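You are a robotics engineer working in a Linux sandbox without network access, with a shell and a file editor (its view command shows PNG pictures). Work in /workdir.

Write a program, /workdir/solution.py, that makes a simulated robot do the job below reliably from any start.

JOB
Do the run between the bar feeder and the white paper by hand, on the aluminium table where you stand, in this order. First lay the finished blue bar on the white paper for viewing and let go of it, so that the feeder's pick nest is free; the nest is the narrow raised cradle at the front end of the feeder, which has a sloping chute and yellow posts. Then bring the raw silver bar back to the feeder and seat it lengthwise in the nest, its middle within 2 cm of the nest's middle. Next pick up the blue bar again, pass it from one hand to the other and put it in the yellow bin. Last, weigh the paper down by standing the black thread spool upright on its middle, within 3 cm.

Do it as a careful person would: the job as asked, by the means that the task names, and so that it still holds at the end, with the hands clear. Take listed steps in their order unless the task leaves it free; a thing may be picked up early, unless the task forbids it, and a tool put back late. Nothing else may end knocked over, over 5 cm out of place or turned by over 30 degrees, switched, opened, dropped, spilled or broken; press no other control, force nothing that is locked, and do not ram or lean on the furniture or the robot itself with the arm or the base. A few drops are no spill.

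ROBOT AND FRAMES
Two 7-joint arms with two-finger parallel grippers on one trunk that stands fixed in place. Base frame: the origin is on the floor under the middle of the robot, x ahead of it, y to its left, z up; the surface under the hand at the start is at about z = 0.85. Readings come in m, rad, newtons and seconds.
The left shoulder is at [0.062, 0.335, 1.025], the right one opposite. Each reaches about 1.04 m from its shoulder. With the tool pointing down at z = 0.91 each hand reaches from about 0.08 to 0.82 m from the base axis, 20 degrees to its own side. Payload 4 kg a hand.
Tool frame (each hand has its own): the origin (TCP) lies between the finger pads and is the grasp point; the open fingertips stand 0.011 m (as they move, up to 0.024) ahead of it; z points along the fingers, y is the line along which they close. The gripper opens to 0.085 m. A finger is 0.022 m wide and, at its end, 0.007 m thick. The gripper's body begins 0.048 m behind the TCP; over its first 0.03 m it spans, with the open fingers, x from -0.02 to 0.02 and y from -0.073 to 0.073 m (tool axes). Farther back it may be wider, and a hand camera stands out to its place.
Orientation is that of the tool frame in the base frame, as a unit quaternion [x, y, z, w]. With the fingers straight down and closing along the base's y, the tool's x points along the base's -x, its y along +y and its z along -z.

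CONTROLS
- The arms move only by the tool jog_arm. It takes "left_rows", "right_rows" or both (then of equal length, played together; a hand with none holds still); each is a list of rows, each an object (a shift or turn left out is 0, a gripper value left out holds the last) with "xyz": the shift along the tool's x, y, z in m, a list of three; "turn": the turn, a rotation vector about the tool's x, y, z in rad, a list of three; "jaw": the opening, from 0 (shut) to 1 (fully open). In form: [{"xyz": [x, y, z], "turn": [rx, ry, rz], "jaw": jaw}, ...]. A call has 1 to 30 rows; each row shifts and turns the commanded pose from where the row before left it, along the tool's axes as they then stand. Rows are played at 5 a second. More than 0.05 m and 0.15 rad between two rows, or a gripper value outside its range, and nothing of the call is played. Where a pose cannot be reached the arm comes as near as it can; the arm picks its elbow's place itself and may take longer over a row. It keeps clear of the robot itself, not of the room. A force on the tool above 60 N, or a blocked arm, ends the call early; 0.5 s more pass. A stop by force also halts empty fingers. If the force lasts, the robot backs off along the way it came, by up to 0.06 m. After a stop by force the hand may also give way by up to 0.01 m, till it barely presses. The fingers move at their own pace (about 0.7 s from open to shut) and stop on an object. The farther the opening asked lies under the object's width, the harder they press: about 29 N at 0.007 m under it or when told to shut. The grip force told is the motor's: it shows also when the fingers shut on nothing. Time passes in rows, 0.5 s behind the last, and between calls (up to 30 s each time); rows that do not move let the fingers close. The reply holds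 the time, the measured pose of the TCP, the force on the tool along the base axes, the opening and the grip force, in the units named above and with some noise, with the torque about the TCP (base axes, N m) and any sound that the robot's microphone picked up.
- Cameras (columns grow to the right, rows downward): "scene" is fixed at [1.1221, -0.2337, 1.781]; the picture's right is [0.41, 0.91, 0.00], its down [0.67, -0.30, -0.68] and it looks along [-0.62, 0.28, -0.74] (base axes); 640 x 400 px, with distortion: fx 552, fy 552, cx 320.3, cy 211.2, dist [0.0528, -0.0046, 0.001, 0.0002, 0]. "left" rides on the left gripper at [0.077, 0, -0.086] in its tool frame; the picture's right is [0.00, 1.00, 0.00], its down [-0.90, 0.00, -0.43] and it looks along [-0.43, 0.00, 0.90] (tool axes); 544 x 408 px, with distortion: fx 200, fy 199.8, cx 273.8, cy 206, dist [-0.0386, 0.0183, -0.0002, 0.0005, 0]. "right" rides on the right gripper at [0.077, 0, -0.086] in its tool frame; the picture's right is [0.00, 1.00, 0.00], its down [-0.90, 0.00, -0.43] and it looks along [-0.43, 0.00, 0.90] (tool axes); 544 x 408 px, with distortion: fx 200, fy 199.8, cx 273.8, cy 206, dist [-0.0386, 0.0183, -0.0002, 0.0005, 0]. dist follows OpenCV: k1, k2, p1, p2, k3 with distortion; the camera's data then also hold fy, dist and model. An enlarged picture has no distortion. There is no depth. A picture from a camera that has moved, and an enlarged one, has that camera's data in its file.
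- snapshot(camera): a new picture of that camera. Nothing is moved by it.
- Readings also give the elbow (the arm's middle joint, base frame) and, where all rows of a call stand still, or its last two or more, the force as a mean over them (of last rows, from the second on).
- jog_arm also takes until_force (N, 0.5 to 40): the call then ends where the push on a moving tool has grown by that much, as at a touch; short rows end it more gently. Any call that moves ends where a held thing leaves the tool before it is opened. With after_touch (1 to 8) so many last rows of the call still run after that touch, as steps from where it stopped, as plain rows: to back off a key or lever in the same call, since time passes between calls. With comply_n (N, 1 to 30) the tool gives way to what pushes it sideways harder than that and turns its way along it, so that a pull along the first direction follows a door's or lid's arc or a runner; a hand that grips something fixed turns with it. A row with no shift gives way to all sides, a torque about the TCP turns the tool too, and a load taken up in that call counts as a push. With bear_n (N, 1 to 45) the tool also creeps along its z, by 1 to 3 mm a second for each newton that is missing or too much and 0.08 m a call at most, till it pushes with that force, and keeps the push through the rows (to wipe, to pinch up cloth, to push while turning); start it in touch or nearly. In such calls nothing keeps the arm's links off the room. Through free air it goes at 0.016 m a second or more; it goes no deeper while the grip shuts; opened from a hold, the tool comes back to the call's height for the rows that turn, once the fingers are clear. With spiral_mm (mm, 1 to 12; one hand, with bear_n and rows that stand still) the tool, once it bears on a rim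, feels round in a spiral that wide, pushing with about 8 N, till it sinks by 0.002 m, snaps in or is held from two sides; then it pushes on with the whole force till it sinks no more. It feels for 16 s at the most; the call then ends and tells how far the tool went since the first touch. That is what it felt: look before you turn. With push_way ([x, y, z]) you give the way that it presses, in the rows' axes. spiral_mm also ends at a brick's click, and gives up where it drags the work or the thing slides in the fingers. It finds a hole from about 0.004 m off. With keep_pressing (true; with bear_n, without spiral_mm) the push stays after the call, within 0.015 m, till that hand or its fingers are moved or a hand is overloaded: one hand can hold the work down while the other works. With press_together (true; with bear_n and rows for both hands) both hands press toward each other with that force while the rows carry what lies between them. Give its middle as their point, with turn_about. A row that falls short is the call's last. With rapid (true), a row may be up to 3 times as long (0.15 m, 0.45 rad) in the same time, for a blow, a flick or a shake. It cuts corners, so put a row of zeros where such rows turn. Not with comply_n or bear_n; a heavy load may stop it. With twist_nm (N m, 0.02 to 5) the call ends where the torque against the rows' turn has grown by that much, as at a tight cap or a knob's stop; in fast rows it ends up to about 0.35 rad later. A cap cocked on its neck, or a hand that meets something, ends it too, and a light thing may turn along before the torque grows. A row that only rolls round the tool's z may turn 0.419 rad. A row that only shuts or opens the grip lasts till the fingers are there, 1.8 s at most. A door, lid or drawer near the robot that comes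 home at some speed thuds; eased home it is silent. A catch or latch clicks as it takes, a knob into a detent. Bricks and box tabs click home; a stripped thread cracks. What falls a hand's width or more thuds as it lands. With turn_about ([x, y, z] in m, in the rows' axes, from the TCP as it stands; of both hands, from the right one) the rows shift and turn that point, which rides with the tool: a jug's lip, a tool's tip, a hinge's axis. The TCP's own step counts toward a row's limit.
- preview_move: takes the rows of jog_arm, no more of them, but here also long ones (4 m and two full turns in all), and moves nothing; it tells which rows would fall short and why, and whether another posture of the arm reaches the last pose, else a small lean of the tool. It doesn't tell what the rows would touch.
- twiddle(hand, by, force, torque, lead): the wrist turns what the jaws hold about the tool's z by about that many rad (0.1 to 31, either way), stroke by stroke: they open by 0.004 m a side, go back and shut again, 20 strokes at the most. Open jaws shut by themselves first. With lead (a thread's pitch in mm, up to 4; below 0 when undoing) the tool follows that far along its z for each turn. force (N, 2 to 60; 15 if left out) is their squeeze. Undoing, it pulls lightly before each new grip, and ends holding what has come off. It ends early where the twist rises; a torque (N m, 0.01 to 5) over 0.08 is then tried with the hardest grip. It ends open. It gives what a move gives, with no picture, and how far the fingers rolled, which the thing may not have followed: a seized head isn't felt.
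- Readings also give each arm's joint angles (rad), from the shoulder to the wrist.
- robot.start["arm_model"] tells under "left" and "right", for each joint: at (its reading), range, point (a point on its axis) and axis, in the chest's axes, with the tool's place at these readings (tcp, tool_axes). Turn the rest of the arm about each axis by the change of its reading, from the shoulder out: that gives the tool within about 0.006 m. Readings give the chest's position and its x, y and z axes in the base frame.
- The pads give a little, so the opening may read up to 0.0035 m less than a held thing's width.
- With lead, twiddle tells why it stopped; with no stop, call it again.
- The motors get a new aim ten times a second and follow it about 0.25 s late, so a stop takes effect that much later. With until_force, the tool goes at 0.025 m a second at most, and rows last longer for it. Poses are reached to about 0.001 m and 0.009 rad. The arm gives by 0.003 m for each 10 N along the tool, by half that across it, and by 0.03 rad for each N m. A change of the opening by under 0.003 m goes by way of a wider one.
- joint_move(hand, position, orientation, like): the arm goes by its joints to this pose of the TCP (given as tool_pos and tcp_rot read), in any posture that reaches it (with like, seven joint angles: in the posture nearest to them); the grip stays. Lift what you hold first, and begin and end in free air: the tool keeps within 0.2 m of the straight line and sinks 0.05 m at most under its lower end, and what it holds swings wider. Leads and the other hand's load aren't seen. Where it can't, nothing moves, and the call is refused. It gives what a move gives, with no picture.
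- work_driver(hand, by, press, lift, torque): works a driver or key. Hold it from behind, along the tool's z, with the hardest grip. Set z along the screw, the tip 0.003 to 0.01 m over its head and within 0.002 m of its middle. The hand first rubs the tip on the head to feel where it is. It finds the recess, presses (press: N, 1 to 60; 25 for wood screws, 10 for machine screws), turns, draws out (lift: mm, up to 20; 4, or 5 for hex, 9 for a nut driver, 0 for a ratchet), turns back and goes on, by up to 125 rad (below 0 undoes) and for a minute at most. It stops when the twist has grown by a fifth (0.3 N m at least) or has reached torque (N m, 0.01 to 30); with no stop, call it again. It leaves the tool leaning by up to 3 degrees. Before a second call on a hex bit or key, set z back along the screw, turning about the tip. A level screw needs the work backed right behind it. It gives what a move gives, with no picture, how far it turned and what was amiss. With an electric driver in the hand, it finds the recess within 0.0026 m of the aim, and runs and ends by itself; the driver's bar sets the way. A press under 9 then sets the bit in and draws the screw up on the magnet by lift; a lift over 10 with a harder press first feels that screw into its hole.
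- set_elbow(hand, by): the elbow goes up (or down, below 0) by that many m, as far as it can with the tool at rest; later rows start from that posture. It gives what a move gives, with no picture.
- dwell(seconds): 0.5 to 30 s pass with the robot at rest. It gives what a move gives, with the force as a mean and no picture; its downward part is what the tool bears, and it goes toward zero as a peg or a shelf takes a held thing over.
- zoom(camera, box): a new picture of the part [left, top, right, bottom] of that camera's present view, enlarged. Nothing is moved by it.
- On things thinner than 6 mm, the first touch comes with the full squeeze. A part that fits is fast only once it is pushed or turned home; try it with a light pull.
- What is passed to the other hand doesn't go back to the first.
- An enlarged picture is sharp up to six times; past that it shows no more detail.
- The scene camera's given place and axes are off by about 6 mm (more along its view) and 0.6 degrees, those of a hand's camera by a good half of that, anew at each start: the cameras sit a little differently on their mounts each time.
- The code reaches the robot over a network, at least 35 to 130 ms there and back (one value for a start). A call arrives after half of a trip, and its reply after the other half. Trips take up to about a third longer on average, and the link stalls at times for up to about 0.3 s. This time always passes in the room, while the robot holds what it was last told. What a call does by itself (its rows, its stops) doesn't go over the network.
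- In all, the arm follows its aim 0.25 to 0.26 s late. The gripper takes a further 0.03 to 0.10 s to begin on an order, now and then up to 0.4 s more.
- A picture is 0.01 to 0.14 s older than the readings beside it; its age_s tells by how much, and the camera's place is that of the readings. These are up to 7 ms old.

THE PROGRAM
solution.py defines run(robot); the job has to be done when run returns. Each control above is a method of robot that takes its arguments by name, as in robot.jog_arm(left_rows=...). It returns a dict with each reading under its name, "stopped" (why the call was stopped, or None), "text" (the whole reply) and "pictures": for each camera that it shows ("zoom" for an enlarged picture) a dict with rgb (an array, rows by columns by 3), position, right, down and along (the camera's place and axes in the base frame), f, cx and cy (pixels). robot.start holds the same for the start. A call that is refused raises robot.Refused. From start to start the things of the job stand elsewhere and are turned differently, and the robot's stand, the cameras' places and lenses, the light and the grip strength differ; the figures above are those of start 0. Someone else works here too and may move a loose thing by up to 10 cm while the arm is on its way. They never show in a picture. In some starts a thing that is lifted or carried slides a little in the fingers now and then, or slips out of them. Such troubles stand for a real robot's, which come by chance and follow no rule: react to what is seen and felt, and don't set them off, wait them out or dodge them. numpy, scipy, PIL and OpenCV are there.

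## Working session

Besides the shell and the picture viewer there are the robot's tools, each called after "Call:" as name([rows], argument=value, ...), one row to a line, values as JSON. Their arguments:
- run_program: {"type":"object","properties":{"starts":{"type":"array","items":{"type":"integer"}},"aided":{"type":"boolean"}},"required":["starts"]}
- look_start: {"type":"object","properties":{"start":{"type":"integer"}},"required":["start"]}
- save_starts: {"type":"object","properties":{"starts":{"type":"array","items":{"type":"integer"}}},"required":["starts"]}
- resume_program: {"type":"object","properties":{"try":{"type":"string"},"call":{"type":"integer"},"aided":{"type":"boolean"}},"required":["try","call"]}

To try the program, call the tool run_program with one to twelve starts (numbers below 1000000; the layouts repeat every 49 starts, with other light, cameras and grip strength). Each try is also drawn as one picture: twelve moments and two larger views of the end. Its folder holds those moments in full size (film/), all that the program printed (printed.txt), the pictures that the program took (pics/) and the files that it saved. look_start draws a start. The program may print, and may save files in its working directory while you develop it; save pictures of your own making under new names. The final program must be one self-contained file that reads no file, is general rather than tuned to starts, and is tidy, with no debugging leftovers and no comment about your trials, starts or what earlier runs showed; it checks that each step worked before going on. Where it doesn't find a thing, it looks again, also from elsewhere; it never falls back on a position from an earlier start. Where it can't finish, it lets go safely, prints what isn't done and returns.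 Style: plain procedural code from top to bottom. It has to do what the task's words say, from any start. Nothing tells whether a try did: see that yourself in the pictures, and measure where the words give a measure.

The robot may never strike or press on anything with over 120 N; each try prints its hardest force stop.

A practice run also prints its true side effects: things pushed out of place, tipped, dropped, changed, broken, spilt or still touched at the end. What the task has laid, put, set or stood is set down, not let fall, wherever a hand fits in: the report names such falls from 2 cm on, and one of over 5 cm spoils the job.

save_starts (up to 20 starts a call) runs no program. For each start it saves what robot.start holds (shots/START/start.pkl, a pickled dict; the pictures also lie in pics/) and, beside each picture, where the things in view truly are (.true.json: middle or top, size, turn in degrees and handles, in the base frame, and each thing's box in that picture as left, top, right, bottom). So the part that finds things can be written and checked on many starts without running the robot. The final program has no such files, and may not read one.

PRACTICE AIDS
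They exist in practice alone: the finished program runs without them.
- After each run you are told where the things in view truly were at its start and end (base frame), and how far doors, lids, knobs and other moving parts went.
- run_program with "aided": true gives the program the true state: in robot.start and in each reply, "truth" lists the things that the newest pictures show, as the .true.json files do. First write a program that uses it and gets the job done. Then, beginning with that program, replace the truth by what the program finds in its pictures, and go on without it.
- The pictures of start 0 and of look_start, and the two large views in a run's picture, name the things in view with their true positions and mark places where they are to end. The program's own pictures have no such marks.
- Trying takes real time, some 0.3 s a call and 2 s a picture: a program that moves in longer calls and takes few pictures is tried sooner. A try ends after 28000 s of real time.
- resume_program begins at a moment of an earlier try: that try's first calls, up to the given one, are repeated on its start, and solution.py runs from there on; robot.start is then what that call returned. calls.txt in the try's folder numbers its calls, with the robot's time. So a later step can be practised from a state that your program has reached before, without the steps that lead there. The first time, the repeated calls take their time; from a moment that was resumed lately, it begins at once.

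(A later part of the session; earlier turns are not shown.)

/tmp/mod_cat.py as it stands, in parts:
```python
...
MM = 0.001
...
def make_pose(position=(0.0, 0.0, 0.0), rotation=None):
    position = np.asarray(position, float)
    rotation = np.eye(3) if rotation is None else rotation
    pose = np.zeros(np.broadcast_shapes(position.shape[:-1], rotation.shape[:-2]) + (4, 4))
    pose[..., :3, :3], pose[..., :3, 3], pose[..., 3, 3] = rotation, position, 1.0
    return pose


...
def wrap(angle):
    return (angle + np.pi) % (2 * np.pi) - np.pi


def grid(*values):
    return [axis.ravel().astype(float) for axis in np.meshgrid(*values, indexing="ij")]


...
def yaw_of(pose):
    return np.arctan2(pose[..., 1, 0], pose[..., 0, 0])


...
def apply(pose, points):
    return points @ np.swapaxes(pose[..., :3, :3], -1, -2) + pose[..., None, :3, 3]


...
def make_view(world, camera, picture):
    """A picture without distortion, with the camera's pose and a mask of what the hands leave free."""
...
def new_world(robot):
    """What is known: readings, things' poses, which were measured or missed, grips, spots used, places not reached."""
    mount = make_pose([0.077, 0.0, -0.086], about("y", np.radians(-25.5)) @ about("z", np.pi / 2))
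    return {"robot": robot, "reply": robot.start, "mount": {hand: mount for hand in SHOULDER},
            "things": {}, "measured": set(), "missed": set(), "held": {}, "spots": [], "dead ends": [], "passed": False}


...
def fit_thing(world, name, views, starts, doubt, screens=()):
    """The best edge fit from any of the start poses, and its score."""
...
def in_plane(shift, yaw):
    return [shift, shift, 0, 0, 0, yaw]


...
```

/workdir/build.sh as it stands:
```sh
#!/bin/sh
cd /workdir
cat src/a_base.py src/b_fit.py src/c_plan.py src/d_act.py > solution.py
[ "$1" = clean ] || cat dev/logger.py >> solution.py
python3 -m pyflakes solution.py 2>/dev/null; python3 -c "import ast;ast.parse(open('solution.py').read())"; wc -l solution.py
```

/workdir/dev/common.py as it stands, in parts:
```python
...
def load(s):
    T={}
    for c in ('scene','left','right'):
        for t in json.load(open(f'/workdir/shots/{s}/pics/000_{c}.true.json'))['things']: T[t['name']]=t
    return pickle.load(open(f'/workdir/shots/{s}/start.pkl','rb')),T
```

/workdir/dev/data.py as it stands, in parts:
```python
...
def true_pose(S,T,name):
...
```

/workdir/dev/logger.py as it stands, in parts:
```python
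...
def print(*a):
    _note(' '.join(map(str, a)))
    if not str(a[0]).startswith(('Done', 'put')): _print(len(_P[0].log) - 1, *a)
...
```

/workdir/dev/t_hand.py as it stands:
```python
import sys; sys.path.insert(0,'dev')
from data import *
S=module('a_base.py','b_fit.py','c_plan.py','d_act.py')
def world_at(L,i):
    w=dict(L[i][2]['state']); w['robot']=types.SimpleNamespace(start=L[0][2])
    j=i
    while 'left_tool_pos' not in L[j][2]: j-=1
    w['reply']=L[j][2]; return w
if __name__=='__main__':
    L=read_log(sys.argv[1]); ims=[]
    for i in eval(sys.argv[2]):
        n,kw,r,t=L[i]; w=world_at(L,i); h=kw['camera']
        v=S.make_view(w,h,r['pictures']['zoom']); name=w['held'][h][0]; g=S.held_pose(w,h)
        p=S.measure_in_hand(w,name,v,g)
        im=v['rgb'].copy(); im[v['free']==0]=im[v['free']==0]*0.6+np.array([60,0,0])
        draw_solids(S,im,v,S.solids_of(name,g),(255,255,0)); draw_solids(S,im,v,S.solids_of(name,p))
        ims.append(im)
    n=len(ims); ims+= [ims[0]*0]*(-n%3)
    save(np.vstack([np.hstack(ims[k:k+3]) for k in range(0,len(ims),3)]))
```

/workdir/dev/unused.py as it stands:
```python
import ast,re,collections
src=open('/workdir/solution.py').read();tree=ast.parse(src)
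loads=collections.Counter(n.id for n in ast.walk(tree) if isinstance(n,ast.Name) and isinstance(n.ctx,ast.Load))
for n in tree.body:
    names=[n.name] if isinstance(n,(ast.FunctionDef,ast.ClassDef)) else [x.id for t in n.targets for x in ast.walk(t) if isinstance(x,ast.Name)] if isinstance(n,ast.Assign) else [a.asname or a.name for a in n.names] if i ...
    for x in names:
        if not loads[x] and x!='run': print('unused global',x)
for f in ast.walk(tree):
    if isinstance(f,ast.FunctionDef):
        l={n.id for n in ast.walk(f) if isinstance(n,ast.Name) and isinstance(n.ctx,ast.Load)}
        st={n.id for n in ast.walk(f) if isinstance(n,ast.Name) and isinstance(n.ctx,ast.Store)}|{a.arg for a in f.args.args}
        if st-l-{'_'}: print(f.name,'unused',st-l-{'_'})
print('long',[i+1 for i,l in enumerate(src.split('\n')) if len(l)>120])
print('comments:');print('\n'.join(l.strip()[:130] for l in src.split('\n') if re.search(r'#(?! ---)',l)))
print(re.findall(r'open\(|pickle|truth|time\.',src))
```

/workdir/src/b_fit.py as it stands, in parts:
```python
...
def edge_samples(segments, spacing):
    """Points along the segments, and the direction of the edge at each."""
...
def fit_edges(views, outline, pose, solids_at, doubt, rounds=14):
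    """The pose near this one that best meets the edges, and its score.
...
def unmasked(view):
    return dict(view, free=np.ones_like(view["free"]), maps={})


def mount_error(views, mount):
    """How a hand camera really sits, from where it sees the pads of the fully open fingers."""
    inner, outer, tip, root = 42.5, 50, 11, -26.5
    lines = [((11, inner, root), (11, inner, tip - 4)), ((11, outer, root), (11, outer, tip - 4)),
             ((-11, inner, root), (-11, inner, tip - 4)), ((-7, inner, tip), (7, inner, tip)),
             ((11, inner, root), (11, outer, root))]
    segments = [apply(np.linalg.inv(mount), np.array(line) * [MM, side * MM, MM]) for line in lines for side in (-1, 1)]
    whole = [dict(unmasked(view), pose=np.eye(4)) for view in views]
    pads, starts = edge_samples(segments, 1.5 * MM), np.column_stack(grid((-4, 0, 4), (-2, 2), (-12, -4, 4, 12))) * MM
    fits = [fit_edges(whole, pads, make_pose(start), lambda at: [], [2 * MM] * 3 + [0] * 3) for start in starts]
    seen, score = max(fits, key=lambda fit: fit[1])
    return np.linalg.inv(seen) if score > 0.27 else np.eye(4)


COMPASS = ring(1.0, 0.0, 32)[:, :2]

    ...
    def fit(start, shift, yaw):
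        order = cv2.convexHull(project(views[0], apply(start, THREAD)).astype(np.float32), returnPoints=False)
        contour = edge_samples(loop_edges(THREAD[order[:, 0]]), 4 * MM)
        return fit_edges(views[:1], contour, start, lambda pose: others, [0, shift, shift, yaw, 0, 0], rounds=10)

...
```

View /workdir/dev/v.png

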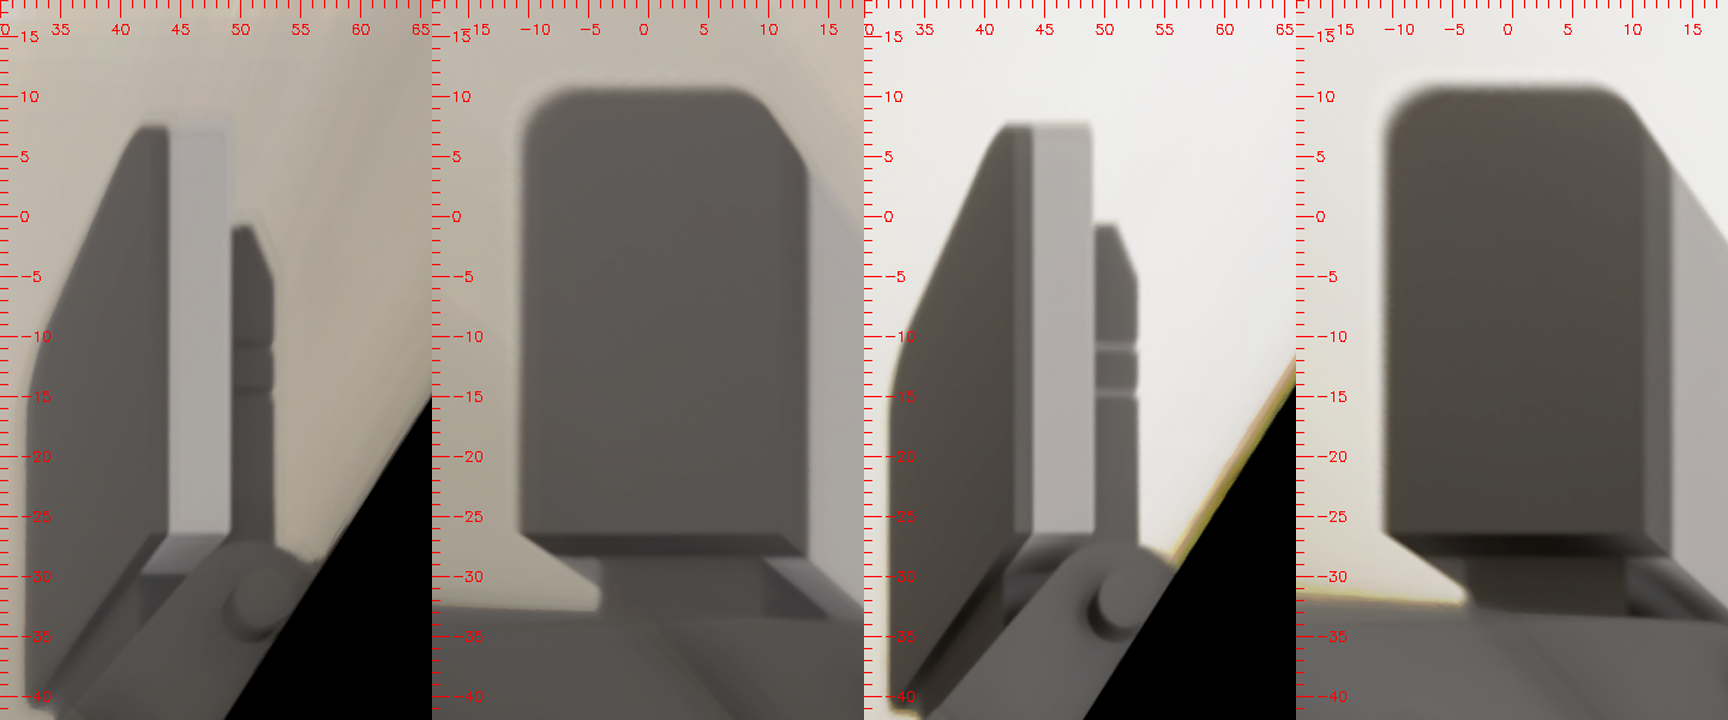

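```bash
cd /workdir && python3 - <<'E'
p='/workdir/src/b_fit.py'; s=open(p).read()
old=s[s.index('def mount_error('):s.index('COMPASS = ')]
new='''def mount_error(views, mount):
    """How a hand camera really sits, from where it sees the pads of the fully open fingers and their grey sides."""
    face, root = 42.5, -26.5
    lines = [((11, y, root), (11, y, end)) for y, end in ((44, 7), (49.2, 7), (52.8, -6))]
    lines += [((11, 44, z), (11, 49.2, z)) for z in (root, 7.7)]
    lines += [((-10.7, face, root), (-10.7, face, 6)), ((-6.5, face, 10.8), (6.5, face, 10.8))]
    segments = [apply(np.linalg.inv(mount), np.array(line) * [MM, side * MM, MM]) for line in lines for side in (-1, 1)]
    whole = [dict(unmasked(view), pose=np.eye(4)) for view in views]
    pads, starts = edge_samples(segments, 1.5 * MM), np.column_stack(grid((-4, 0, 4), (-2, 2), (-12, -4, 4, 12))) * MM
    fits = [fit_edges(whole, pads, make_pose(start), lambda at: [], [2 * MM] * 3 + [0] * 3) for start in starts]
    seen, score = max(fits, key=lambda fit: fit[1])
    return np.linalg.inv(seen) if score > 0.35 else np.eye(4)


'''
open(p,'w').write(s.replace(old,new))
E
cat > dev/t_mount2.py <<'E'
import sys,time; sys.path.insert(0,'/workdir/dev')
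from t_hand import *
np.set_printoptions(suppress=True,linewidth=200)
D=pickle.load(open('/tmp/pads2.pkl','rb')); M=S.new_world(types.SimpleNamespace(start={}))['mount']['left']
real=S.fit_edges; F=[]
def rec(*a,**k):
    r=real(*a,**k); F.append((r,a)); return r
S.fit_edges=rec; rows=[]; res={}
for run,hand,vs,old in D[int(sys.argv[1])::2]:
    F.clear(); t=time.time(); new=S.mount_error(vs,M); t=time.time()-t; old=np.linalg.inv(old); res[run,hand]=new,old
    best=max(r[1] for r,_ in F); near=[np.linalg.norm(r[0][:3,3]+new[:3,3])<0.0015 for r,_ in F]
    second=max([r[1] for (r,_),n in zip(F,near) if not n],default=0)
    d=(new-old)[:3,3]*1e3; rows.append((best,second,best-second,sum(near),t,*d))
    if np.linalg.norm(d)>1.5 or sum(near)<4 or best-second<0.08: print(run,hand,'new',np.round(new[:3,3]*1e3,1),round(best,2),'hits',sum(near),'second',round(second,2),'old',np.round(old[:3,3]*1e3,1))
print(len(rows),np.round(np.percentile(rows,[0,5,50,95,100],axis=0),2)); pickle.dump(res,open(f'/tmp/fix{sys.argv[1]}.pkl','wb'))
E
(OMP_NUM_THREADS=1 python3 dev/t_mount2.py 0 > /tmp/m0.txt 2>&1 &  OMP_NUM_THREADS=1 python3 dev/t_mount2.py 1 > /tmp/m1.txt 2>&1; wait); cat /tmp/m0.txt /tmp/m1.txt | cut -c1-150 | tail -50
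```

```text
025_start52 left new [-1.7 -2.6 -0.9] 0.69 hits 14 second 0.61 old [-1.6 -3.4 -0.6]
026_start87 left new [-1.2 -1.6 -8.8] 0.68 hits 13 second 0.64 old [-1.2 -2.2 -8. ]
031_start118 left new [-7.4  1.1  5.7] 0.69 hits 11 second 0.49 old [-5.3 -0.6 -1.5]
031_start120 left new [-2.4  2.3  9.8] 0.67 hits 14 second 0.59 old [-5.3  1.1  2.7]
66 [[ 0.67  0.34  0.04 11.    1.14 -2.1  -0.11 -0.84]
 [ 0.69  0.38  0.09 13.    1.18 -0.04 -0.07 -0.24]
 [ 0.77  0.59  0.17 16.5   1.25  0.02  0.01 -0.08]
 [ 0.79  0.64  0.39 21.    1.33  0.26  0.62  0.63]
 [ 0.81  0.66  0.42 22.    1.41  2.88  1.71  7.14]]
021_start57 right new [-2.1 -1.3  4. ] 0.73 hits 18 second 0.67 old [-2.1 -1.4  4.2]
022_start58 right new [-2.7  2.5  9.7] 0.72 hits 12 second 0.61 old [-5.6  1.4  2.3]
022_start71 right new [-3.5  0.3 -1. ] 0.74 hits 15 second 0.69 old [-3.4 -0.4 -0.5]
026_start108 right new [-0.7 -0.9 -3.6] 0.69 hits 17 second 0.68 old [-1.  -1.3 -4.5]
026_start86 right new [ 4.6 -0.6  7.7] 0.79 hits 14 second 0.62 old [ 2.1 -2.5  1. ]
66 [[ 0.68  0.34  0.01 11.    1.12 -0.1  -0.07 -0.76]
 [ 0.71  0.38  0.08 14.    1.15 -0.07 -0.05 -0.41]
 [ 0.77  0.6   0.17 17.    1.23  0.    0.05 -0.06]
 [ 0.81  0.67  0.37 20.    1.31  0.36  0.74  0.76]
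 [ 0.81  0.69  0.4  21.    1.38  2.9   1.87  7.45]]
```

```bash
cd /workdir && cat > dev/t_mount4.py <<'E'
import sys,time,json,re; sys.path.insert(0,'/workdir/dev')
from t_hand import *
np.set_printoptions(suppress=True,linewidth=200)
D=[d for d in pickle.load(open('/tmp/pads2.pkl','rb')) if d[1]=='left']; M=S.new_world(types.SimpleNamespace(start={}))['mount']['left']
real=S.fit_edges; F=[]
def rec(*a,**k):
    r=real(*a,**k); F.append((r,a)); return r
out=[]
for run,hand,vs,old in D[int(sys.argv[1])::2]:
    T={}
    for f in glob.glob(f"/workdir/shots/{int(run.split('start')[1])%49}/pics/*.true.json"):
        for t in json.load(open(f))['things']: T[t['name']]=t
    Ft=true_pose(S,T,'feeder'); Pt=true_pose(S,T,'paper')
    if Ft is None or Pt is None: continue
    S.fit_edges=rec; F.clear(); new=S.mount_error(vs,M); S.fit_edges=real; a=F[0][1]
    fixes=[np.linalg.inv(old),new]
    c=S.make_pose(a[1][0].mean(0)); pads=(a[1][0]-c[:3,3],a[1][1])
    for d in ([0,0,.006],[.004,.004,.006]):
        fixes.append(np.linalg.inv(real(a[0],pads,np.linalg.inv(new)@c,a[3],[.0004]*3+d)[0]@np.linalg.inv(c)))
    L=pickle.load(open(f'/workdir/runs/{run}/log.pkl','rb')); ev=open(f'/workdir/runs/{run}/events.txt').read()
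    row=[]
    for name,Tr in (('feeder',Ft),('paper',Pt)):
        i=int(re.search(r'(\d+) measure '+name,ev)[1]); idx=[j for j in range(i,0,-1) if L[j][0]=='zoom'][:2]
        V=[]
        for j in idx:
            w=world_at(L,j); w['mount']={'left':M,'right':M}; p=L[j][2]['pictures']['zoom']; V.append(S.make_view(w,'left',dict(p,rgb=cv2.imdecode(p['rgb'],1))))
        r=[]
        for fix in fixes:
            P,sc=S.fit_thing(w,name,[dict(v,pose=v['pose']@fix) for v in V],[Tr],S.in_plane(.0025,.01)); r.append((*((P-Tr)[:2,3]*1e3),np.degrees(S.wrap(2*(S.yaw_of(P)-S.yaw_of(Tr)))/2),sc))
        row.append(r)
    out.append((run,row))
pickle.dump(out,open(f'/tmp/fe{sys.argv[1]}.pkl','wb'))
E
(OMP_NUM_THREADS=1 python3 dev/t_mount4.py 0 &  OMP_NUM_THREADS=1 python3 dev/t_mount4.py 1; wait); python3 - <<'E'
import pickle,numpy as np
np.set_printoptions(suppress=True,linewidth=200,precision=2)
o=pickle.load(open('/tmp/fe0.pkl','rb'))+pickle.load(open('/tmp/fe1.pkl','rb')); A=np.array([r for _,r in o]); print(A.shape)
for k,n in enumerate(('feeder','paper')):
    for m,t in enumerate(('old','new','roll','six')):
        a=A[:,k,m]; print(n,t,'mean',a.mean(0),'sd',a.std(0),'max',np.abs(a-np.median(a,0)).max(0)[:3],'min score',a[:,3].min().round(2))
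for run,r in o:
    if run.startswith('031'): print(run,np.array(r))
E
```

```text
(66, 2, 4, 4)
feeder old mean [ 0.24 -0.37  0.06  0.42] sd [0.99 0.89 0.24 0.03] max [4.82 4.59 0.68] min score 0.31
feeder new mean [ 0.07 -0.43  0.07  0.42] sd [0.68 0.69 0.23 0.02] max [1.97 1.57 0.65] min score 0.35
feeder roll mean [ 0.05 -0.44  0.08  0.42] sd [0.67 0.49 0.19 0.02] max [1.96 1.36 0.45] min score 0.36
feeder six mean [ 0.19 -0.55  0.12  0.42] sd [0.45 0.3  0.14 0.02] max [1.87 1.04 0.35] min score 0.36
paper old mean [ 0.25  0.22 -0.02  0.61] sd [1.28 1.05 0.21 0.1 ] max [3.06 3.42 0.7 ] min score 0.29
paper new mean [ 0.12  0.22 -0.02  0.61] sd [1.21 1.15 0.23 0.1 ] max [2.9  3.92 0.77] min score 0.28
paper roll mean [ 0.13  0.17 -0.03  0.61] sd [1.13 0.74 0.14 0.09] max [2.58 1.51 0.38] min score 0.3
paper six mean [0.41 0.02 0.01 0.63] sd [0.57 0.46 0.08 0.08] max [1.56 1.8  0.2 ] min score 0.28
031_start118 [[[ 4.16 -2.75  0.23  0.34]
  [ 1.95 -0.65  0.25  0.43]
  [ 1.94 -0.62  0.27  0.43]
  [ 0.71 -0.23  0.17  0.42]]

 [[ 3.04 -0.01  0.18  0.3 ]
  [ 1.68 -1.18  0.22  0.6 ]
  [ 1.71 -1.14  0.23  0.61]
  [ 0.02 -0.32  0.09  0.68]]]
031_start120 [[[ 4.85  4.12  0.37  0.31]
  [ 0.64  0.75  0.52  0.39]
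  [ 0.6  -0.31 -0.07  0.37]
  [-0.54 -1.09  0.2   0.37]]

 [[ 2.96  1.21  0.41  0.32]
  [ 1.92  2.13  0.48  0.52]
  [ 1.92  0.48 -0.08  0.56]
  [-0.32  0.15  0.05  0.69]]]
```

```bash
cd /workdir && python3 - <<'E'
p='/workdir/src/b_fit.py'; s=open(p).read()
old=s[s.index('    segments = [apply(np.linalg.inv(mount)'):s.index('COMPASS = ')]
new='''    pads = edge_samples([np.array(line) * [MM, side * MM, MM] for line in lines for side in (-1, 1)], 1.5 * MM)
    whole = [dict(unmasked(view), pose=np.eye(4)) for view in views]
    starts = make_pose(np.column_stack(grid((-4, 0, 4), (-2, 2), (-12, -4, 4, 12))) * MM) @ np.linalg.inv(mount)
    fits = [fit_edges(whole, pads, start, lambda at: [], [2 * MM] * 3 + [0] * 3) for start in starts]
    tool = max(fits, key=lambda fit: fit[1])[0]
    tool, score = fit_edges(whole, pads, tool, lambda at: [], [0.4 * MM] * 3 + [0.005] * 3)
    return np.linalg.inv(tool @ mount) if score > 0.35 else np.eye(4)


'''
open(p,'w').write(s.replace(old,new))
p='/workdir/dev/t_mount4.py'; s=open(p).read()
s=s[:s.index('    c=S.make_pose(a[1][0]')]+s[s.index('    L=pickle.load(open(f'):]
open(p,'w').write(s)
E
(OMP_NUM_THREADS=1 python3 dev/t_mount4.py 0 &  OMP_NUM_THREADS=1 python3 dev/t_mount4.py 1; wait); python3 - <<'E'
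import pickle,numpy as np
np.set_printoptions(suppress=True,linewidth=200,precision=2)
o=pickle.load(open('/tmp/fe0.pkl','rb'))+pickle.load(open('/tmp/fe1.pkl','rb')); A=np.array([r for _,r in o]); print(A.shape)
for k,n in enumerate(('feeder','paper')):
    for m,t in enumerate(('old','new')):
        a=A[:,k,m]; print(n,t,'mean',a.mean(0),'sd',a.std(0),'max',np.abs(a).max(0)[:3],'min score',a[:,3].min().round(2))
E
./build.sh clean && python3 dev/unused.py | head -3; md5sum solution.py; cp solution.py dev/solution_032.py; cp -r src dev/src_bak_032; sed -n '/^def mount_error/,/^COMPASS/p' solution.py
```

```text
(66, 2, 2, 4)
feeder old mean [ 0.24 -0.37  0.06  0.42] sd [0.99 0.89 0.24 0.03] max [4.85 4.12 0.62] min score 0.31
feeder new mean [ 0.17 -0.55  0.12  0.42] sd [0.44 0.3  0.14 0.02] max [1.94 1.5  0.44] min score 0.36
paper old mean [ 0.25  0.22 -0.02  0.61] sd [1.28 1.05 0.21 0.1 ] max [3.11 3.61 0.67] min score 0.29
paper new mean [0.4  0.01 0.01 0.63] sd [0.56 0.45 0.08 0.08] max [1.92 1.71 0.2 ] min score 0.28
1742 solution.py
long []
comments:
PINCH = np.array([0.0, 0.0, 0.014])  # where the fingertips hold a bar, in the tool frame
e5bcd87dfe9fc871939e436c59cf66a4  solution.py
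def mount_error(views, mount):
    """How a hand camera really sits, from where it sees the pads of the fully open fingers and their grey sides."""
    face, root = 42.5, -26.5
    lines = [((11, y, root), (11, y, end)) for y, end in ((44, 7), (49.2, 7), (52.8, -6))]
    lines += [((11, 44, z), (11, 49.2, z)) for z in (root, 7.7)]
    lines += [((-10.7, face, root), (-10.7, face, 6)), ((-6.5, face, 10.8), (6.5, face, 10.8))]
    pads = edge_samples([np.array(line) * [MM, side * MM, MM] for line in lines for side in (-1, 1)], 1.5 * MM)
    whole = [dict(unmasked(view), pose=np.eye(4)) for view in views]
    starts = make_pose(np.column_stack(grid((-4, 0, 4), (-2, 2), (-12, -4, 4, 12))) * MM) @ np.linalg.inv(mount)
    fits = [fit_edges(whole, pads, start, lambda at: [], [2 * MM] * 3 + [0] * 3) for start in starts]
    tool = max(fits, key=lambda fit: fit[1])[0]
    tool, score = fit_edges(whole, pads, tool, lambda at: [], [0.4 * MM] * 3 + [0.005] * 3)
    return np.linalg.inv(tool @ mount) if score > 0.35 else np.eye(4)


COMPASS = ring(1.0, 0.0, 32)[:, :2]
```

```bash
cd /workdir && md5sum solution.py dev/solution_032.py && wc -l solution.py && python3 -m py_compile solution.py && python3 dev/unused.py; ls; ls -t tries 2>/dev/null | head -20
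```

```text
e5bcd87dfe9fc871939e436c59cf66a4  solution.py
e5bcd87dfe9fc871939e436c59cf66a4  dev/solution_032.py
1742 solution.py
long []
comments:
PINCH = np.array([0.0, 0.0, 0.014])  # where the fingertips hold a bar, in the tool frame
FULL_SPAN = 0.724  # from shoulder to wrist; any more and the elbow may lock straight
# For each thing to be carried: its width, the openings to take and to leave it with, and how far the empty hand
# and the loaded hand draw away from where it rests.
# Feeder parts as (x0, x1, y0, y1, z0, z1) from the middle of a seated bar; x runs along the nest.
# The same for the parts that follow the slope: y runs up the chute, z stands out of it.
# The bin, from the middle of its base; its low front is at +x.
# A hand as an obstacle to the other, in its tool frame.
# For each thing: the ways to look at it, from how far, and how much round it to enlarge.
# Lookouts high over the table as (x, y, lean in degrees): two for the first look round, two more for a search.
if place == "nest":  # the chute's wall, uphill, is met sooner than the lip, downhill
[]
__pycache__
build.sh
dev
pics
runs
shots
solution.py
src
start0
```

Call:
run_program(starts=[120,118,128,129,130,131,132,133,134,135,136,137])

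```text
start 120: the program ran to its end; ended at 393 s after 199 calls; force stops 0; side effects: none; picture: runs/032_start120/film.png
truly, at the start (base frame, m): finished anodised bar middle [0.783, 0.25, 0.935], turned -135.0 degrees; sheet of paper middle [0.668, -0.098, 0.85]; raw aluminium bar middle [0.47, 0.095, 0.862], turned -90.0 degrees; bar feeder middle [0.968, 0.332, 0.981], turned -90.0 degrees; done bin top [0.534, -0.377, 0.854], turned -115.0 degrees; thread spool middle [0.461, 0.369, 0.895], turned 147.0 degrees; part-used thread spool middle [0.42, 0.21, 0.895], turned -90.0 degrees
truly, at the end (base frame, m): finished anodised bar middle [0.54, -0.365, 0.866], turned 48.0 degrees; sheet of paper middle [0.659, -0.095, 0.85]; raw aluminium bar middle [0.767, 0.237, 0.926], turned -90.0 degrees; bar feeder middle [0.968, 0.332, 0.981], turned -90.0 degrees; done bin top [0.534, -0.377, 0.854], turned -115.0 degrees; thread spool middle [0.652, -0.097, 0.895], turned 96.0 degrees; part-used thread spool middle [0.42, 0.21, 0.895], turned -90.0 degrees; yellow parts bin middle [0.534, -0.377, 0.912], turned -115.0 degrees; computer plug middle [0.38, -0.75, 0.838], turned -90.0 degrees
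truly, parts that move: feeder ram slides from 0 (shut) to 124 (open) mm: 0 at the start, 0 to 0 on the way, 0 at the end; main switch turns from 0 (shut) to 90 (open) degrees: 90 at the start, 90 to 90 on the way, 90 at the end
Done: find the things on the table.
Done: lay the blue bar on the paper.
Done: seat the raw bar in the nest.
Trouble: the blue bar slipped out of the right hand.
Done: pass the blue bar to the other hand and put it in the bin.
Trouble: the black spool slipped out of the left hand.
Done: stand the black spool on the paper.

start 118: the program ran to its end; ended at 307 s after 144 calls; force stops 0; side effects: none; picture: runs/032_start118/film.png
truly, at the start (base frame, m): finished anodised bar middle [0.787, 0.128, 0.862], turned -51.0 degrees; sheet of paper middle [0.668, -0.098, 0.85]; raw aluminium bar middle [0.635, 0.069, 0.862], turned -90.0 degrees; bar feeder middle [0.968, 0.332, 0.981], turned -90.0 degrees; done bin top [0.431, -0.26, 0.854], turned 161.0 degrees; thread spool middle [0.535, 0.297, 0.895], turned 37.0 degrees; part-used thread spool middle [0.44, 0.18, 0.895], turned -90.0 degrees; yellow parts bin middle [0.431, -0.26, 0.912], turned 161.0 degrees
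truly, at the end (base frame, m): finished anodised bar middle [0.442, -0.264, 0.866], turned -159.0 degrees; sheet of paper middle [0.67, -0.101, 0.85]; raw aluminium bar middle [0.769, 0.237, 0.926], turned -90.0 degrees; bar feeder middle [0.968, 0.332, 0.981], turned -90.0 degrees; done bin top [0.431, -0.26, 0.854], turned 161.0 degrees; thread spool middle [0.67, -0.096, 0.895], turned -99.0 degrees; part-used thread spool middle [0.44, 0.18, 0.895], turned -90.0 degrees; yellow parts bin middle [0.431, -0.26, 0.912], turned 161.0 degrees
truly, parts that move: feeder ram slides from 0 (shut) to 124 (open) mm: 0 at the start, 0 to 0 on the way, 0 at the end; main switch turns from 0 (shut) to 90 (open) degrees: 90 at the start, 90 to 90 on the way, 90 at the end
Done: find the things on the table.
Done: lay the blue bar on the paper.
Done: seat the raw bar in the nest.
Done: pass the blue bar to the other hand and put it in the bin.
Done: stand the black spool on the paper.

start 128: the program ran to its end; ended at 393 s after 197 calls; force stops 0; side effects: none; picture: runs/032_start128/film.png
truly, at the start (base frame, m): finished anodised bar middle [0.761, 0.187, 0.926], turned -90.0 degrees; sheet of paper middle [0.668, -0.148, 0.85]; raw aluminium bar middle [0.508, 0.119, 0.862], turned -90.0 degrees; bar feeder middle [0.968, 0.282, 0.981], turned -90.0 degrees; done bin top [0.578, -0.461, 0.854], turned -40.0 degrees; thread spool middle [0.518, 0.296, 0.895], turned -114.0 degrees; part-used thread spool middle [0.369, 0.13, 0.895], turned -90.0 degrees
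truly, at the end (base frame, m): finished anodised bar middle [0.588, -0.468, 0.866], turned -172.0 degrees; sheet of paper middle [0.654, -0.153, 0.85]; raw aluminium bar middle [0.768, 0.187, 0.926], turned -90.0 degrees; bar feeder middle [0.968, 0.282, 0.981], turned -90.0 degrees; done bin top [0.578, -0.461, 0.854], turned -40.0 degrees; thread spool middle [0.659, -0.147, 0.895], turned 99.0 degrees; yellow parts bin middle [0.578, -0.461, 0.912], turned -40.0 degrees; part-used thread spool middle [0.369, 0.13, 0.895], turned -90.0 degrees
truly, parts that move: feeder ram slides from 0 (shut) to 124 (open) mm: 0 at the start, 0 to 0 on the way, 0 at the end
Done: find the things on the table.
Done: lay the blue bar on the paper.
Done: seat the raw bar in the nest.
Trouble: the blue bar slipped out of the left hand.
Done: pass the blue bar to the other hand and put it in the bin.
Trouble: the black spool slipped out of the left hand.
Done: stand the black spool on the paper.

start 129: the program ran to its end; ended at 312 s after 151 calls; force stops 0; side effects: none; picture: runs/032_start129/film.png
truly, at the start (base frame, m): finished anodised bar middle [0.646, 0.109, 0.862], turned -64.0 degrees; sheet of paper middle [0.668, -0.148, 0.85]; raw aluminium bar middle [0.542, 0.056, 0.862], turned -90.0 degrees; bar feeder middle [0.968, 0.282, 0.981], turned -90.0 degrees; done bin top [0.41, -0.39, 0.854], turned 170.0 degrees; thread spool middle [0.525, 0.169, 0.895], turned 121.0 degrees; part-used thread spool middle [0.373, 0.13, 0.895], turned -90.0 degrees; yellow parts bin middle [0.41, -0.39, 0.912], turned 170.0 degrees
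truly, at the end (base frame, m): finished anodised bar middle [0.421, -0.39, 0.866], turned 154.0 degrees; sheet of paper middle [0.668, -0.148, 0.85]; raw aluminium bar middle [0.764, 0.187, 0.926], turned -90.0 degrees; bar feeder middle [0.968, 0.282, 0.981], turned -90.0 degrees; done bin top [0.41, -0.39, 0.854], turned 170.0 degrees; thread spool middle [0.667, -0.149, 0.895], turned 51.0 degrees; yellow parts bin middle [0.41, -0.39, 0.912], turned 170.0 degrees; part-used thread spool middle [0.373, 0.13, 0.895], turned -90.0 degrees
truly, parts that move: feeder ram slides from 0 (shut) to 124 (open) mm: 0 at the start, 0 to 0 on the way, 0 at the end; main switch turns from 0 (shut) to 90 (open) degrees: 90 at the start, 90 to 90 on the way, 90 at the end
Done: find the things on the table.
Done: lay the blue bar on the paper.
Done: seat the raw bar in the nest.
Done: pass the blue bar to the other hand and put it in the bin.
Done: stand the black spool on the paper.

start 130: the program ran to its end; ended at 343 s after 167 calls; force stops 0; side effects: none; picture: runs/032_start130/film.png
truly, at the start (base frame, m): finished anodised bar middle [0.794, 0.251, 0.935], turned -162.0 degrees; sheet of paper middle [0.668, -0.098, 0.85]; raw aluminium bar middle [0.407, 0.044, 0.862], turned -90.0 degrees; bar feeder middle [0.968, 0.332, 0.981], turned -90.0 degrees; done bin top [0.68, -0.447, 0.854], turned -121.0 degrees; thread spool middle [0.564, 0.25, 0.895], turned 145.0 degrees; part-used thread spool middle [0.383, 0.18, 0.895], turned -90.0 degrees
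truly, at the end (base frame, m): finished anodised bar middle [0.685, -0.438, 0.866], turned -141.0 degrees; sheet of paper middle [0.668, -0.098, 0.85]; raw aluminium bar middle [0.769, 0.237, 0.926], turned 90.0 degrees; bar feeder middle [0.968, 0.332, 0.981], turned -90.0 degrees; done bin top [0.68, -0.447, 0.854], turned -121.0 degrees; thread spool middle [0.668, -0.097, 0.895], turned 52.0 degrees; part-used thread spool middle [0.383, 0.18, 0.895], turned -90.0 degrees; yellow parts bin middle [0.68, -0.447, 0.912], turned -121.0 degrees
truly, parts that move: feeder ram slides from 0 (shut) to 124 (open) mm: 0 at the start, 0 to 0 on the way, 0 at the end; main switch turns from 0 (shut) to 90 (open) degrees: 90 at the start, 90 to 90 on the way, 90 at the end
Done: find the things on the table.
Done: lay the blue bar on the paper.
Trouble: the raw bar has been moved.
Done: seat the raw bar in the nest.
Done: pass the blue bar to the other hand and put it in the bin.
Done: stand the black spool on the paper.

start 131: the program ran to its end; ended at 322 s after 153 calls; force stops 0; side effects: none; picture: runs/032_start131/film.png
truly, at the start (base frame, m): finished anodised bar middle [0.807, 0.242, 0.862], turned 130.0 degrees; sheet of paper middle [0.668, 0.002, 0.85]; raw aluminium bar middle [0.444, 0.239, 0.862], turned -90.0 degrees; bar feeder middle [0.968, 0.432, 0.981], turned -90.0 degrees; done bin top [0.569, -0.383, 0.854], turned -170.0 degrees; thread spool middle [0.456, 0.322, 0.895], turned -155.0 degrees; part-used thread spool middle [0.344, 0.28, 0.895], turned -90.0 degrees
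truly, at the end (base frame, m): finished anodised bar middle [0.569, -0.383, 0.866], turned 135.0 degrees; sheet of paper middle [0.668, 0.003, 0.85]; raw aluminium bar middle [0.766, 0.337, 0.926], turned -90.0 degrees; bar feeder middle [0.968, 0.432, 0.981], turned -90.0 degrees; done bin top [0.569, -0.383, 0.854], turned -170.0 degrees; thread spool middle [0.668, -0.002, 0.895], turned 119.0 degrees; part-used thread spool middle [0.344, 0.28, 0.895], turned -90.0 degrees; yellow parts bin middle [0.569, -0.383, 0.912], turned -170.0 degrees; computer plug middle [0.38, -0.65, 0.838], turned -90.0 degrees; power lead middle [0.586, -0.651, 0.836]
truly, parts that move: feeder ram slides from 0 (shut) to 124 (open) mm: 0 at the start, 0 to 0 on the way, 0 at the end; main switch turns from 0 (shut) to 90 (open) degrees: 90 at the start, 90 to 90 on the way, 90 at the end; escape key slides from 0 (shut) to 3 (open) mm: -0 at the start, -0 to -0 on the way, -0 at the end
Done: find the things on the table.
Done: lay the blue bar on the paper.
Done: seat the raw bar in the nest.
Done: pass the blue bar to the other hand and put it in the bin.
Done: stand the black spool on the paper.

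start 132: the program ran to its end; ended at 567 s after 301 calls; force stops 0; side effects: none; picture: runs/032_start132/film.png
truly, at the start (base frame, m): finished anodised bar middle [0.811, 0.187, 0.926], turned -90.0 degrees; sheet of paper middle [0.718, -0.148, 0.85]; raw aluminium bar middle [0.47, -0.001, 0.862], turned -90.0 degrees; bar feeder middle [1.018, 0.282, 0.981], turned -90.0 degrees; done bin top [0.479, -0.525, 0.854], turned -47.0 degrees; thread spool middle [0.552, 0.173, 0.895], turned -100.0 degrees; part-used thread spool middle [0.405, 0.13, 0.895], turned -90.0 degrees
truly, at the end (base frame, m): finished anodised bar middle [0.478, -0.524, 0.866], turned 85.0 degrees; sheet of paper middle [0.721, -0.141, 0.85]; raw aluminium bar middle [0.819, 0.187, 0.926], turned -90.0 degrees; bar feeder middle [1.018, 0.282, 0.981], turned -90.0 degrees; done bin top [0.479, -0.525, 0.854], turned -47.0 degrees; thread spool middle [0.721, -0.142, 0.895], turned -73.0 degrees; yellow parts bin middle [0.479, -0.525, 0.912], turned -47.0 degrees; part-used thread spool middle [0.405, 0.13, 0.895], turned -90.0 degrees
truly, parts that move: feeder ram slides from 0 (shut) to 124 (open) mm: 0 at the start, 0 to 0 on the way, 0 at the end; main switch turns from 0 (shut) to 90 (open) degrees: 90 at the start, 90 to 90 on the way, 90 at the end
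Done: find the things on the table.
Trouble: the blue bar slipped out of the left hand.
Done: lay the blue bar on the paper.
Done: seat the raw bar in the nest.
Trouble: the blue bar slipped out of the left hand.
Trouble: the blue bar slipped out of the right hand.
Done: pass the blue bar to the other hand and put it in the bin.
Trouble: the black spool slipped out of the left hand.
Trouble: the black spool slipped out of the left hand.
Done: stand the black spool on the paper.

start 133: the program ran to its end; ended at 343 s after 178 calls; force stops 0; side effects: none; picture: runs/032_start133/film.png
truly, at the start (base frame, m): finished anodised bar middle [0.824, 0.183, 0.862], turned -92.0 degrees; sheet of paper middle [0.718, -0.098, 0.85]; raw aluminium bar middle [0.54, 0.027, 0.862], turned -90.0 degrees; bar feeder middle [1.018, 0.332, 0.981], turned -90.0 degrees; done bin top [0.612, -0.486, 0.854], turned -169.0 degrees; thread spool middle [0.577, 0.224, 0.895], turned 40.0 degrees; part-used thread spool middle [0.424, 0.18, 0.895], turned -90.0 degrees
truly, at the end (base frame, m): finished anodised bar middle [0.614, -0.486, 0.866], turned 80.0 degrees; sheet of paper middle [0.718, -0.098, 0.85]; raw aluminium bar middle [0.818, 0.237, 0.926], turned -90.0 degrees; bar feeder middle [1.018, 0.332, 0.981], turned -90.0 degrees; done bin top [0.612, -0.486, 0.854], turned -169.0 degrees; thread spool middle [0.715, -0.094, 0.895], turned -66.0 degrees; part-used thread spool middle [0.424, 0.18, 0.895], turned -90.0 degrees; yellow parts bin middle [0.612, -0.486, 0.912], turned -169.0 degrees
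truly, parts that move: feeder ram slides from 0 (shut) to 124 (open) mm: 0 at the start, 0 to 0 on the way, 0 at the end; escape key slides from 0 (shut) to 3 (open) mm: -0 at the start, -0 to -0 on the way, -0 at the end; main switch turns from 0 (shut) to 90 (open) degrees: 90 at the start, 90 to 90 on the way, 90 at the end
Done: find the things on the table.
Trouble: the fingers met something on their way to the blue bar.
Done: lay the blue bar on the paper.
Done: seat the raw bar in the nest.
Done: pass the blue bar to the other hand and put it in the bin.
Done: stand the black spool on the paper.

start 134: the program ran to its end; ended at 387 s after 192 calls; force stops 0; side effects: none; picture: runs/032_start134/film.png
truly, at the start (base frame, m): finished anodised bar middle [0.649, 0.374, 0.862], turned -92.0 degrees; sheet of paper middle [0.568, 0.102, 0.85]; raw aluminium bar middle [0.378, 0.215, 0.862], turned -90.0 degrees; bar feeder middle [0.868, 0.532, 0.981], turned -90.0 degrees; done bin top [0.441, -0.214, 0.854], turned 57.0 degrees; thread spool middle [0.447, 0.446, 0.895], turned -27.0 degrees; part-used thread spool middle [0.296, 0.38, 0.895], turned -90.0 degrees; yellow parts bin middle [0.441, -0.214, 0.912], turned 57.0 degrees
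truly, at the end (base frame, m): finished anodised bar middle [0.441, -0.214, 0.866], turned -69.0 degrees; sheet of paper middle [0.564, 0.097, 0.85]; raw aluminium bar middle [0.669, 0.437, 0.926], turned -90.0 degrees; bar feeder middle [0.868, 0.532, 0.981], turned -90.0 degrees; done bin top [0.441, -0.214, 0.854], turned 57.0 degrees; thread spool middle [0.564, 0.101, 0.895], turned -58.0 degrees; yellow parts bin middle [0.441, -0.214, 0.912], turned 57.0 degrees; part-used thread spool middle [0.296, 0.38, 0.895], turned -90.0 degrees; desk computer middle [0.673, -0.575, 1.074], turned -90.0 degrees; power lead middle [0.486, -0.551, 0.836]; computer plug middle [0.28, -0.55, 0.838], turned -90.0 degrees
truly, parts that move: feeder ram slides from 0 (shut) to 124 (open) mm: 0 at the start, 0 to 0 on the way, 0 at the end
Done: find the things on the table.
Done: lay the blue bar on the paper.
Done: seat the raw bar in the nest.
Trouble: the blue bar slipped out of the left hand.
Trouble: the blue bar slipped out of the left hand.
Done: pass the blue bar to the other hand and put it in the bin.
Done: stand the black spool on the paper.

start 135: the program ran to its end; ended at 304 s after 157 calls; force stops 0; side effects: none; picture: runs/032_start135/film.png
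truly, at the start (base frame, m): finished anodised bar middle [0.81, 0.068, 0.862], turned -52.0 degrees; sheet of paper middle [0.718, -0.148, 0.85]; raw aluminium bar middle [0.668, 0.058, 0.862], turned -90.0 degrees; bar feeder middle [1.018, 0.282, 0.981], turned -90.0 degrees; done bin top [0.626, -0.402, 0.854], turned -109.0 degrees; thread spool middle [0.656, 0.371, 0.895], turned -121.0 degrees; part-used thread spool middle [0.47, 0.155, 0.895], turned -90.0 degrees
truly, at the end (base frame, m): finished anodised bar middle [0.626, -0.4, 0.866], turned 31.0 degrees; sheet of paper middle [0.72, -0.149, 0.85]; raw aluminium bar middle [0.815, 0.187, 0.926], turned -90.0 degrees; bar feeder middle [1.018, 0.282, 0.981], turned -90.0 degrees; done bin top [0.626, -0.402, 0.854], turned -109.0 degrees; thread spool middle [0.718, -0.146, 0.895], turned 109.0 degrees; part-used thread spool middle [0.47, 0.155, 0.895], turned -90.0 degrees; yellow parts bin middle [0.626, -0.402, 0.912], turned -109.0 degrees
truly, parts that move: feeder ram slides from 0 (shut) to 124 (open) mm: 0 at the start, 0 to 0 on the way, 0 at the end
Done: find the things on the table.
Done: lay the blue bar on the paper.
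Done: seat the raw bar in the nest.
Done: pass the blue bar to the other hand and put it in the bin.
Done: stand the black spool on the paper.

start 136: the program ran to its end; ended at 327 s after 155 calls; force stops 0; side effects: none; picture: runs/032_start136/film.png
truly, at the start (base frame, m): finished anodised bar middle [0.761, 0.287, 0.926], turned -90.0 degrees; sheet of paper middle [0.668, -0.048, 0.85]; raw aluminium bar middle [0.414, 0.105, 0.862], turned -90.0 degrees; bar feeder middle [0.968, 0.382, 0.981], turned -90.0 degrees; done bin top [0.414, -0.377, 0.854], turned -133.0 degrees; thread spool middle [0.525, 0.282, 0.895], turned -59.0 degrees; part-used thread spool middle [0.356, 0.23, 0.895], turned -90.0 degrees
truly, at the end (base frame, m): finished anodised bar middle [0.415, -0.375, 0.866], turned 84.0 degrees; sheet of paper middle [0.668, -0.048, 0.85]; raw aluminium bar middle [0.769, 0.287, 0.926], turned -90.0 degrees; bar feeder middle [0.968, 0.382, 0.981], turned -90.0 degrees; done bin top [0.414, -0.377, 0.854], turned -133.0 degrees; thread spool middle [0.67, -0.047, 0.896], turned -169.0 degrees; yellow parts bin middle [0.414, -0.377, 0.912], turned -133.0 degrees; part-used thread spool middle [0.356, 0.23, 0.895], turned -90.0 degrees; computer plug middle [0.38, -0.7, 0.838], turned -90.0 degrees
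truly, parts that move: feeder ram slides from 0 (shut) to 124 (open) mm: 0 at the start, 0 to 0 on the way, 0 at the end; main switch turns from 0 (shut) to 90 (open) degrees: 90 at the start, 90 to 90 on the way, 90 at the end
Done: find the things on the table.
Done: lay the blue bar on the paper.
Trouble: the raw bar has been moved.
Done: seat the raw bar in the nest.
Done: pass the blue bar to the other hand and put it in the bin.
Done: stand the black spool on the paper.

start 137: the program ran to its end; ended at 346 s after 178 calls; force stops 0; side effects: none; picture: runs/032_start137/film.png
truly, at the start (base frame, m): finished anodised bar middle [0.835, 0.142, 0.862], turned 116.0 degrees; sheet of paper middle [0.718, -0.098, 0.85]; raw aluminium bar middle [0.434, 0.07, 0.862], turned -90.0 degrees; bar feeder middle [1.018, 0.332, 0.981], turned -90.0 degrees; done bin top [0.511, -0.441, 0.854], turned 163.0 degrees; thread spool middle [0.595, 0.214, 0.895], turned 32.0 degrees; part-used thread spool middle [0.379, 0.18, 0.895], turned -90.0 degrees
truly, at the end (base frame, m): finished anodised bar middle [0.511, -0.44, 0.866], turned 22.0 degrees; sheet of paper middle [0.72, -0.101, 0.85]; raw aluminium bar middle [0.814, 0.237, 0.926], turned -90.0 degrees; bar feeder middle [1.018, 0.332, 0.981], turned -90.0 degrees; done bin top [0.511, -0.441, 0.854], turned 163.0 degrees; thread spool middle [0.719, -0.097, 0.895], turned 62.0 degrees; yellow parts bin middle [0.511, -0.441, 0.912], turned 163.0 degrees; part-used thread spool middle [0.379, 0.18, 0.895], turned -90.0 degrees; computer plug middle [0.43, -0.75, 0.838], turned -90.0 degrees
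truly, parts that move: feeder ram slides from 0 (shut) to 124 (open) mm: 0 at the start, 0 to 0 on the way, 0 at the end; main switch turns from 0 (shut) to 90 (open) degrees: 90 at the start, 90 to 90 on the way, 90 at the end
Done: find the things on the table.
Trouble: the blue bar has been moved.
Trouble: the blue bar has been moved.
Done: lay the blue bar on the paper.
Done: seat the raw bar in the nest.
Trouble: the blue bar slipped out of the left hand.
Done: pass the blue bar to the other hand and put it in the bin.
Done: stand the black spool on the paper.
```

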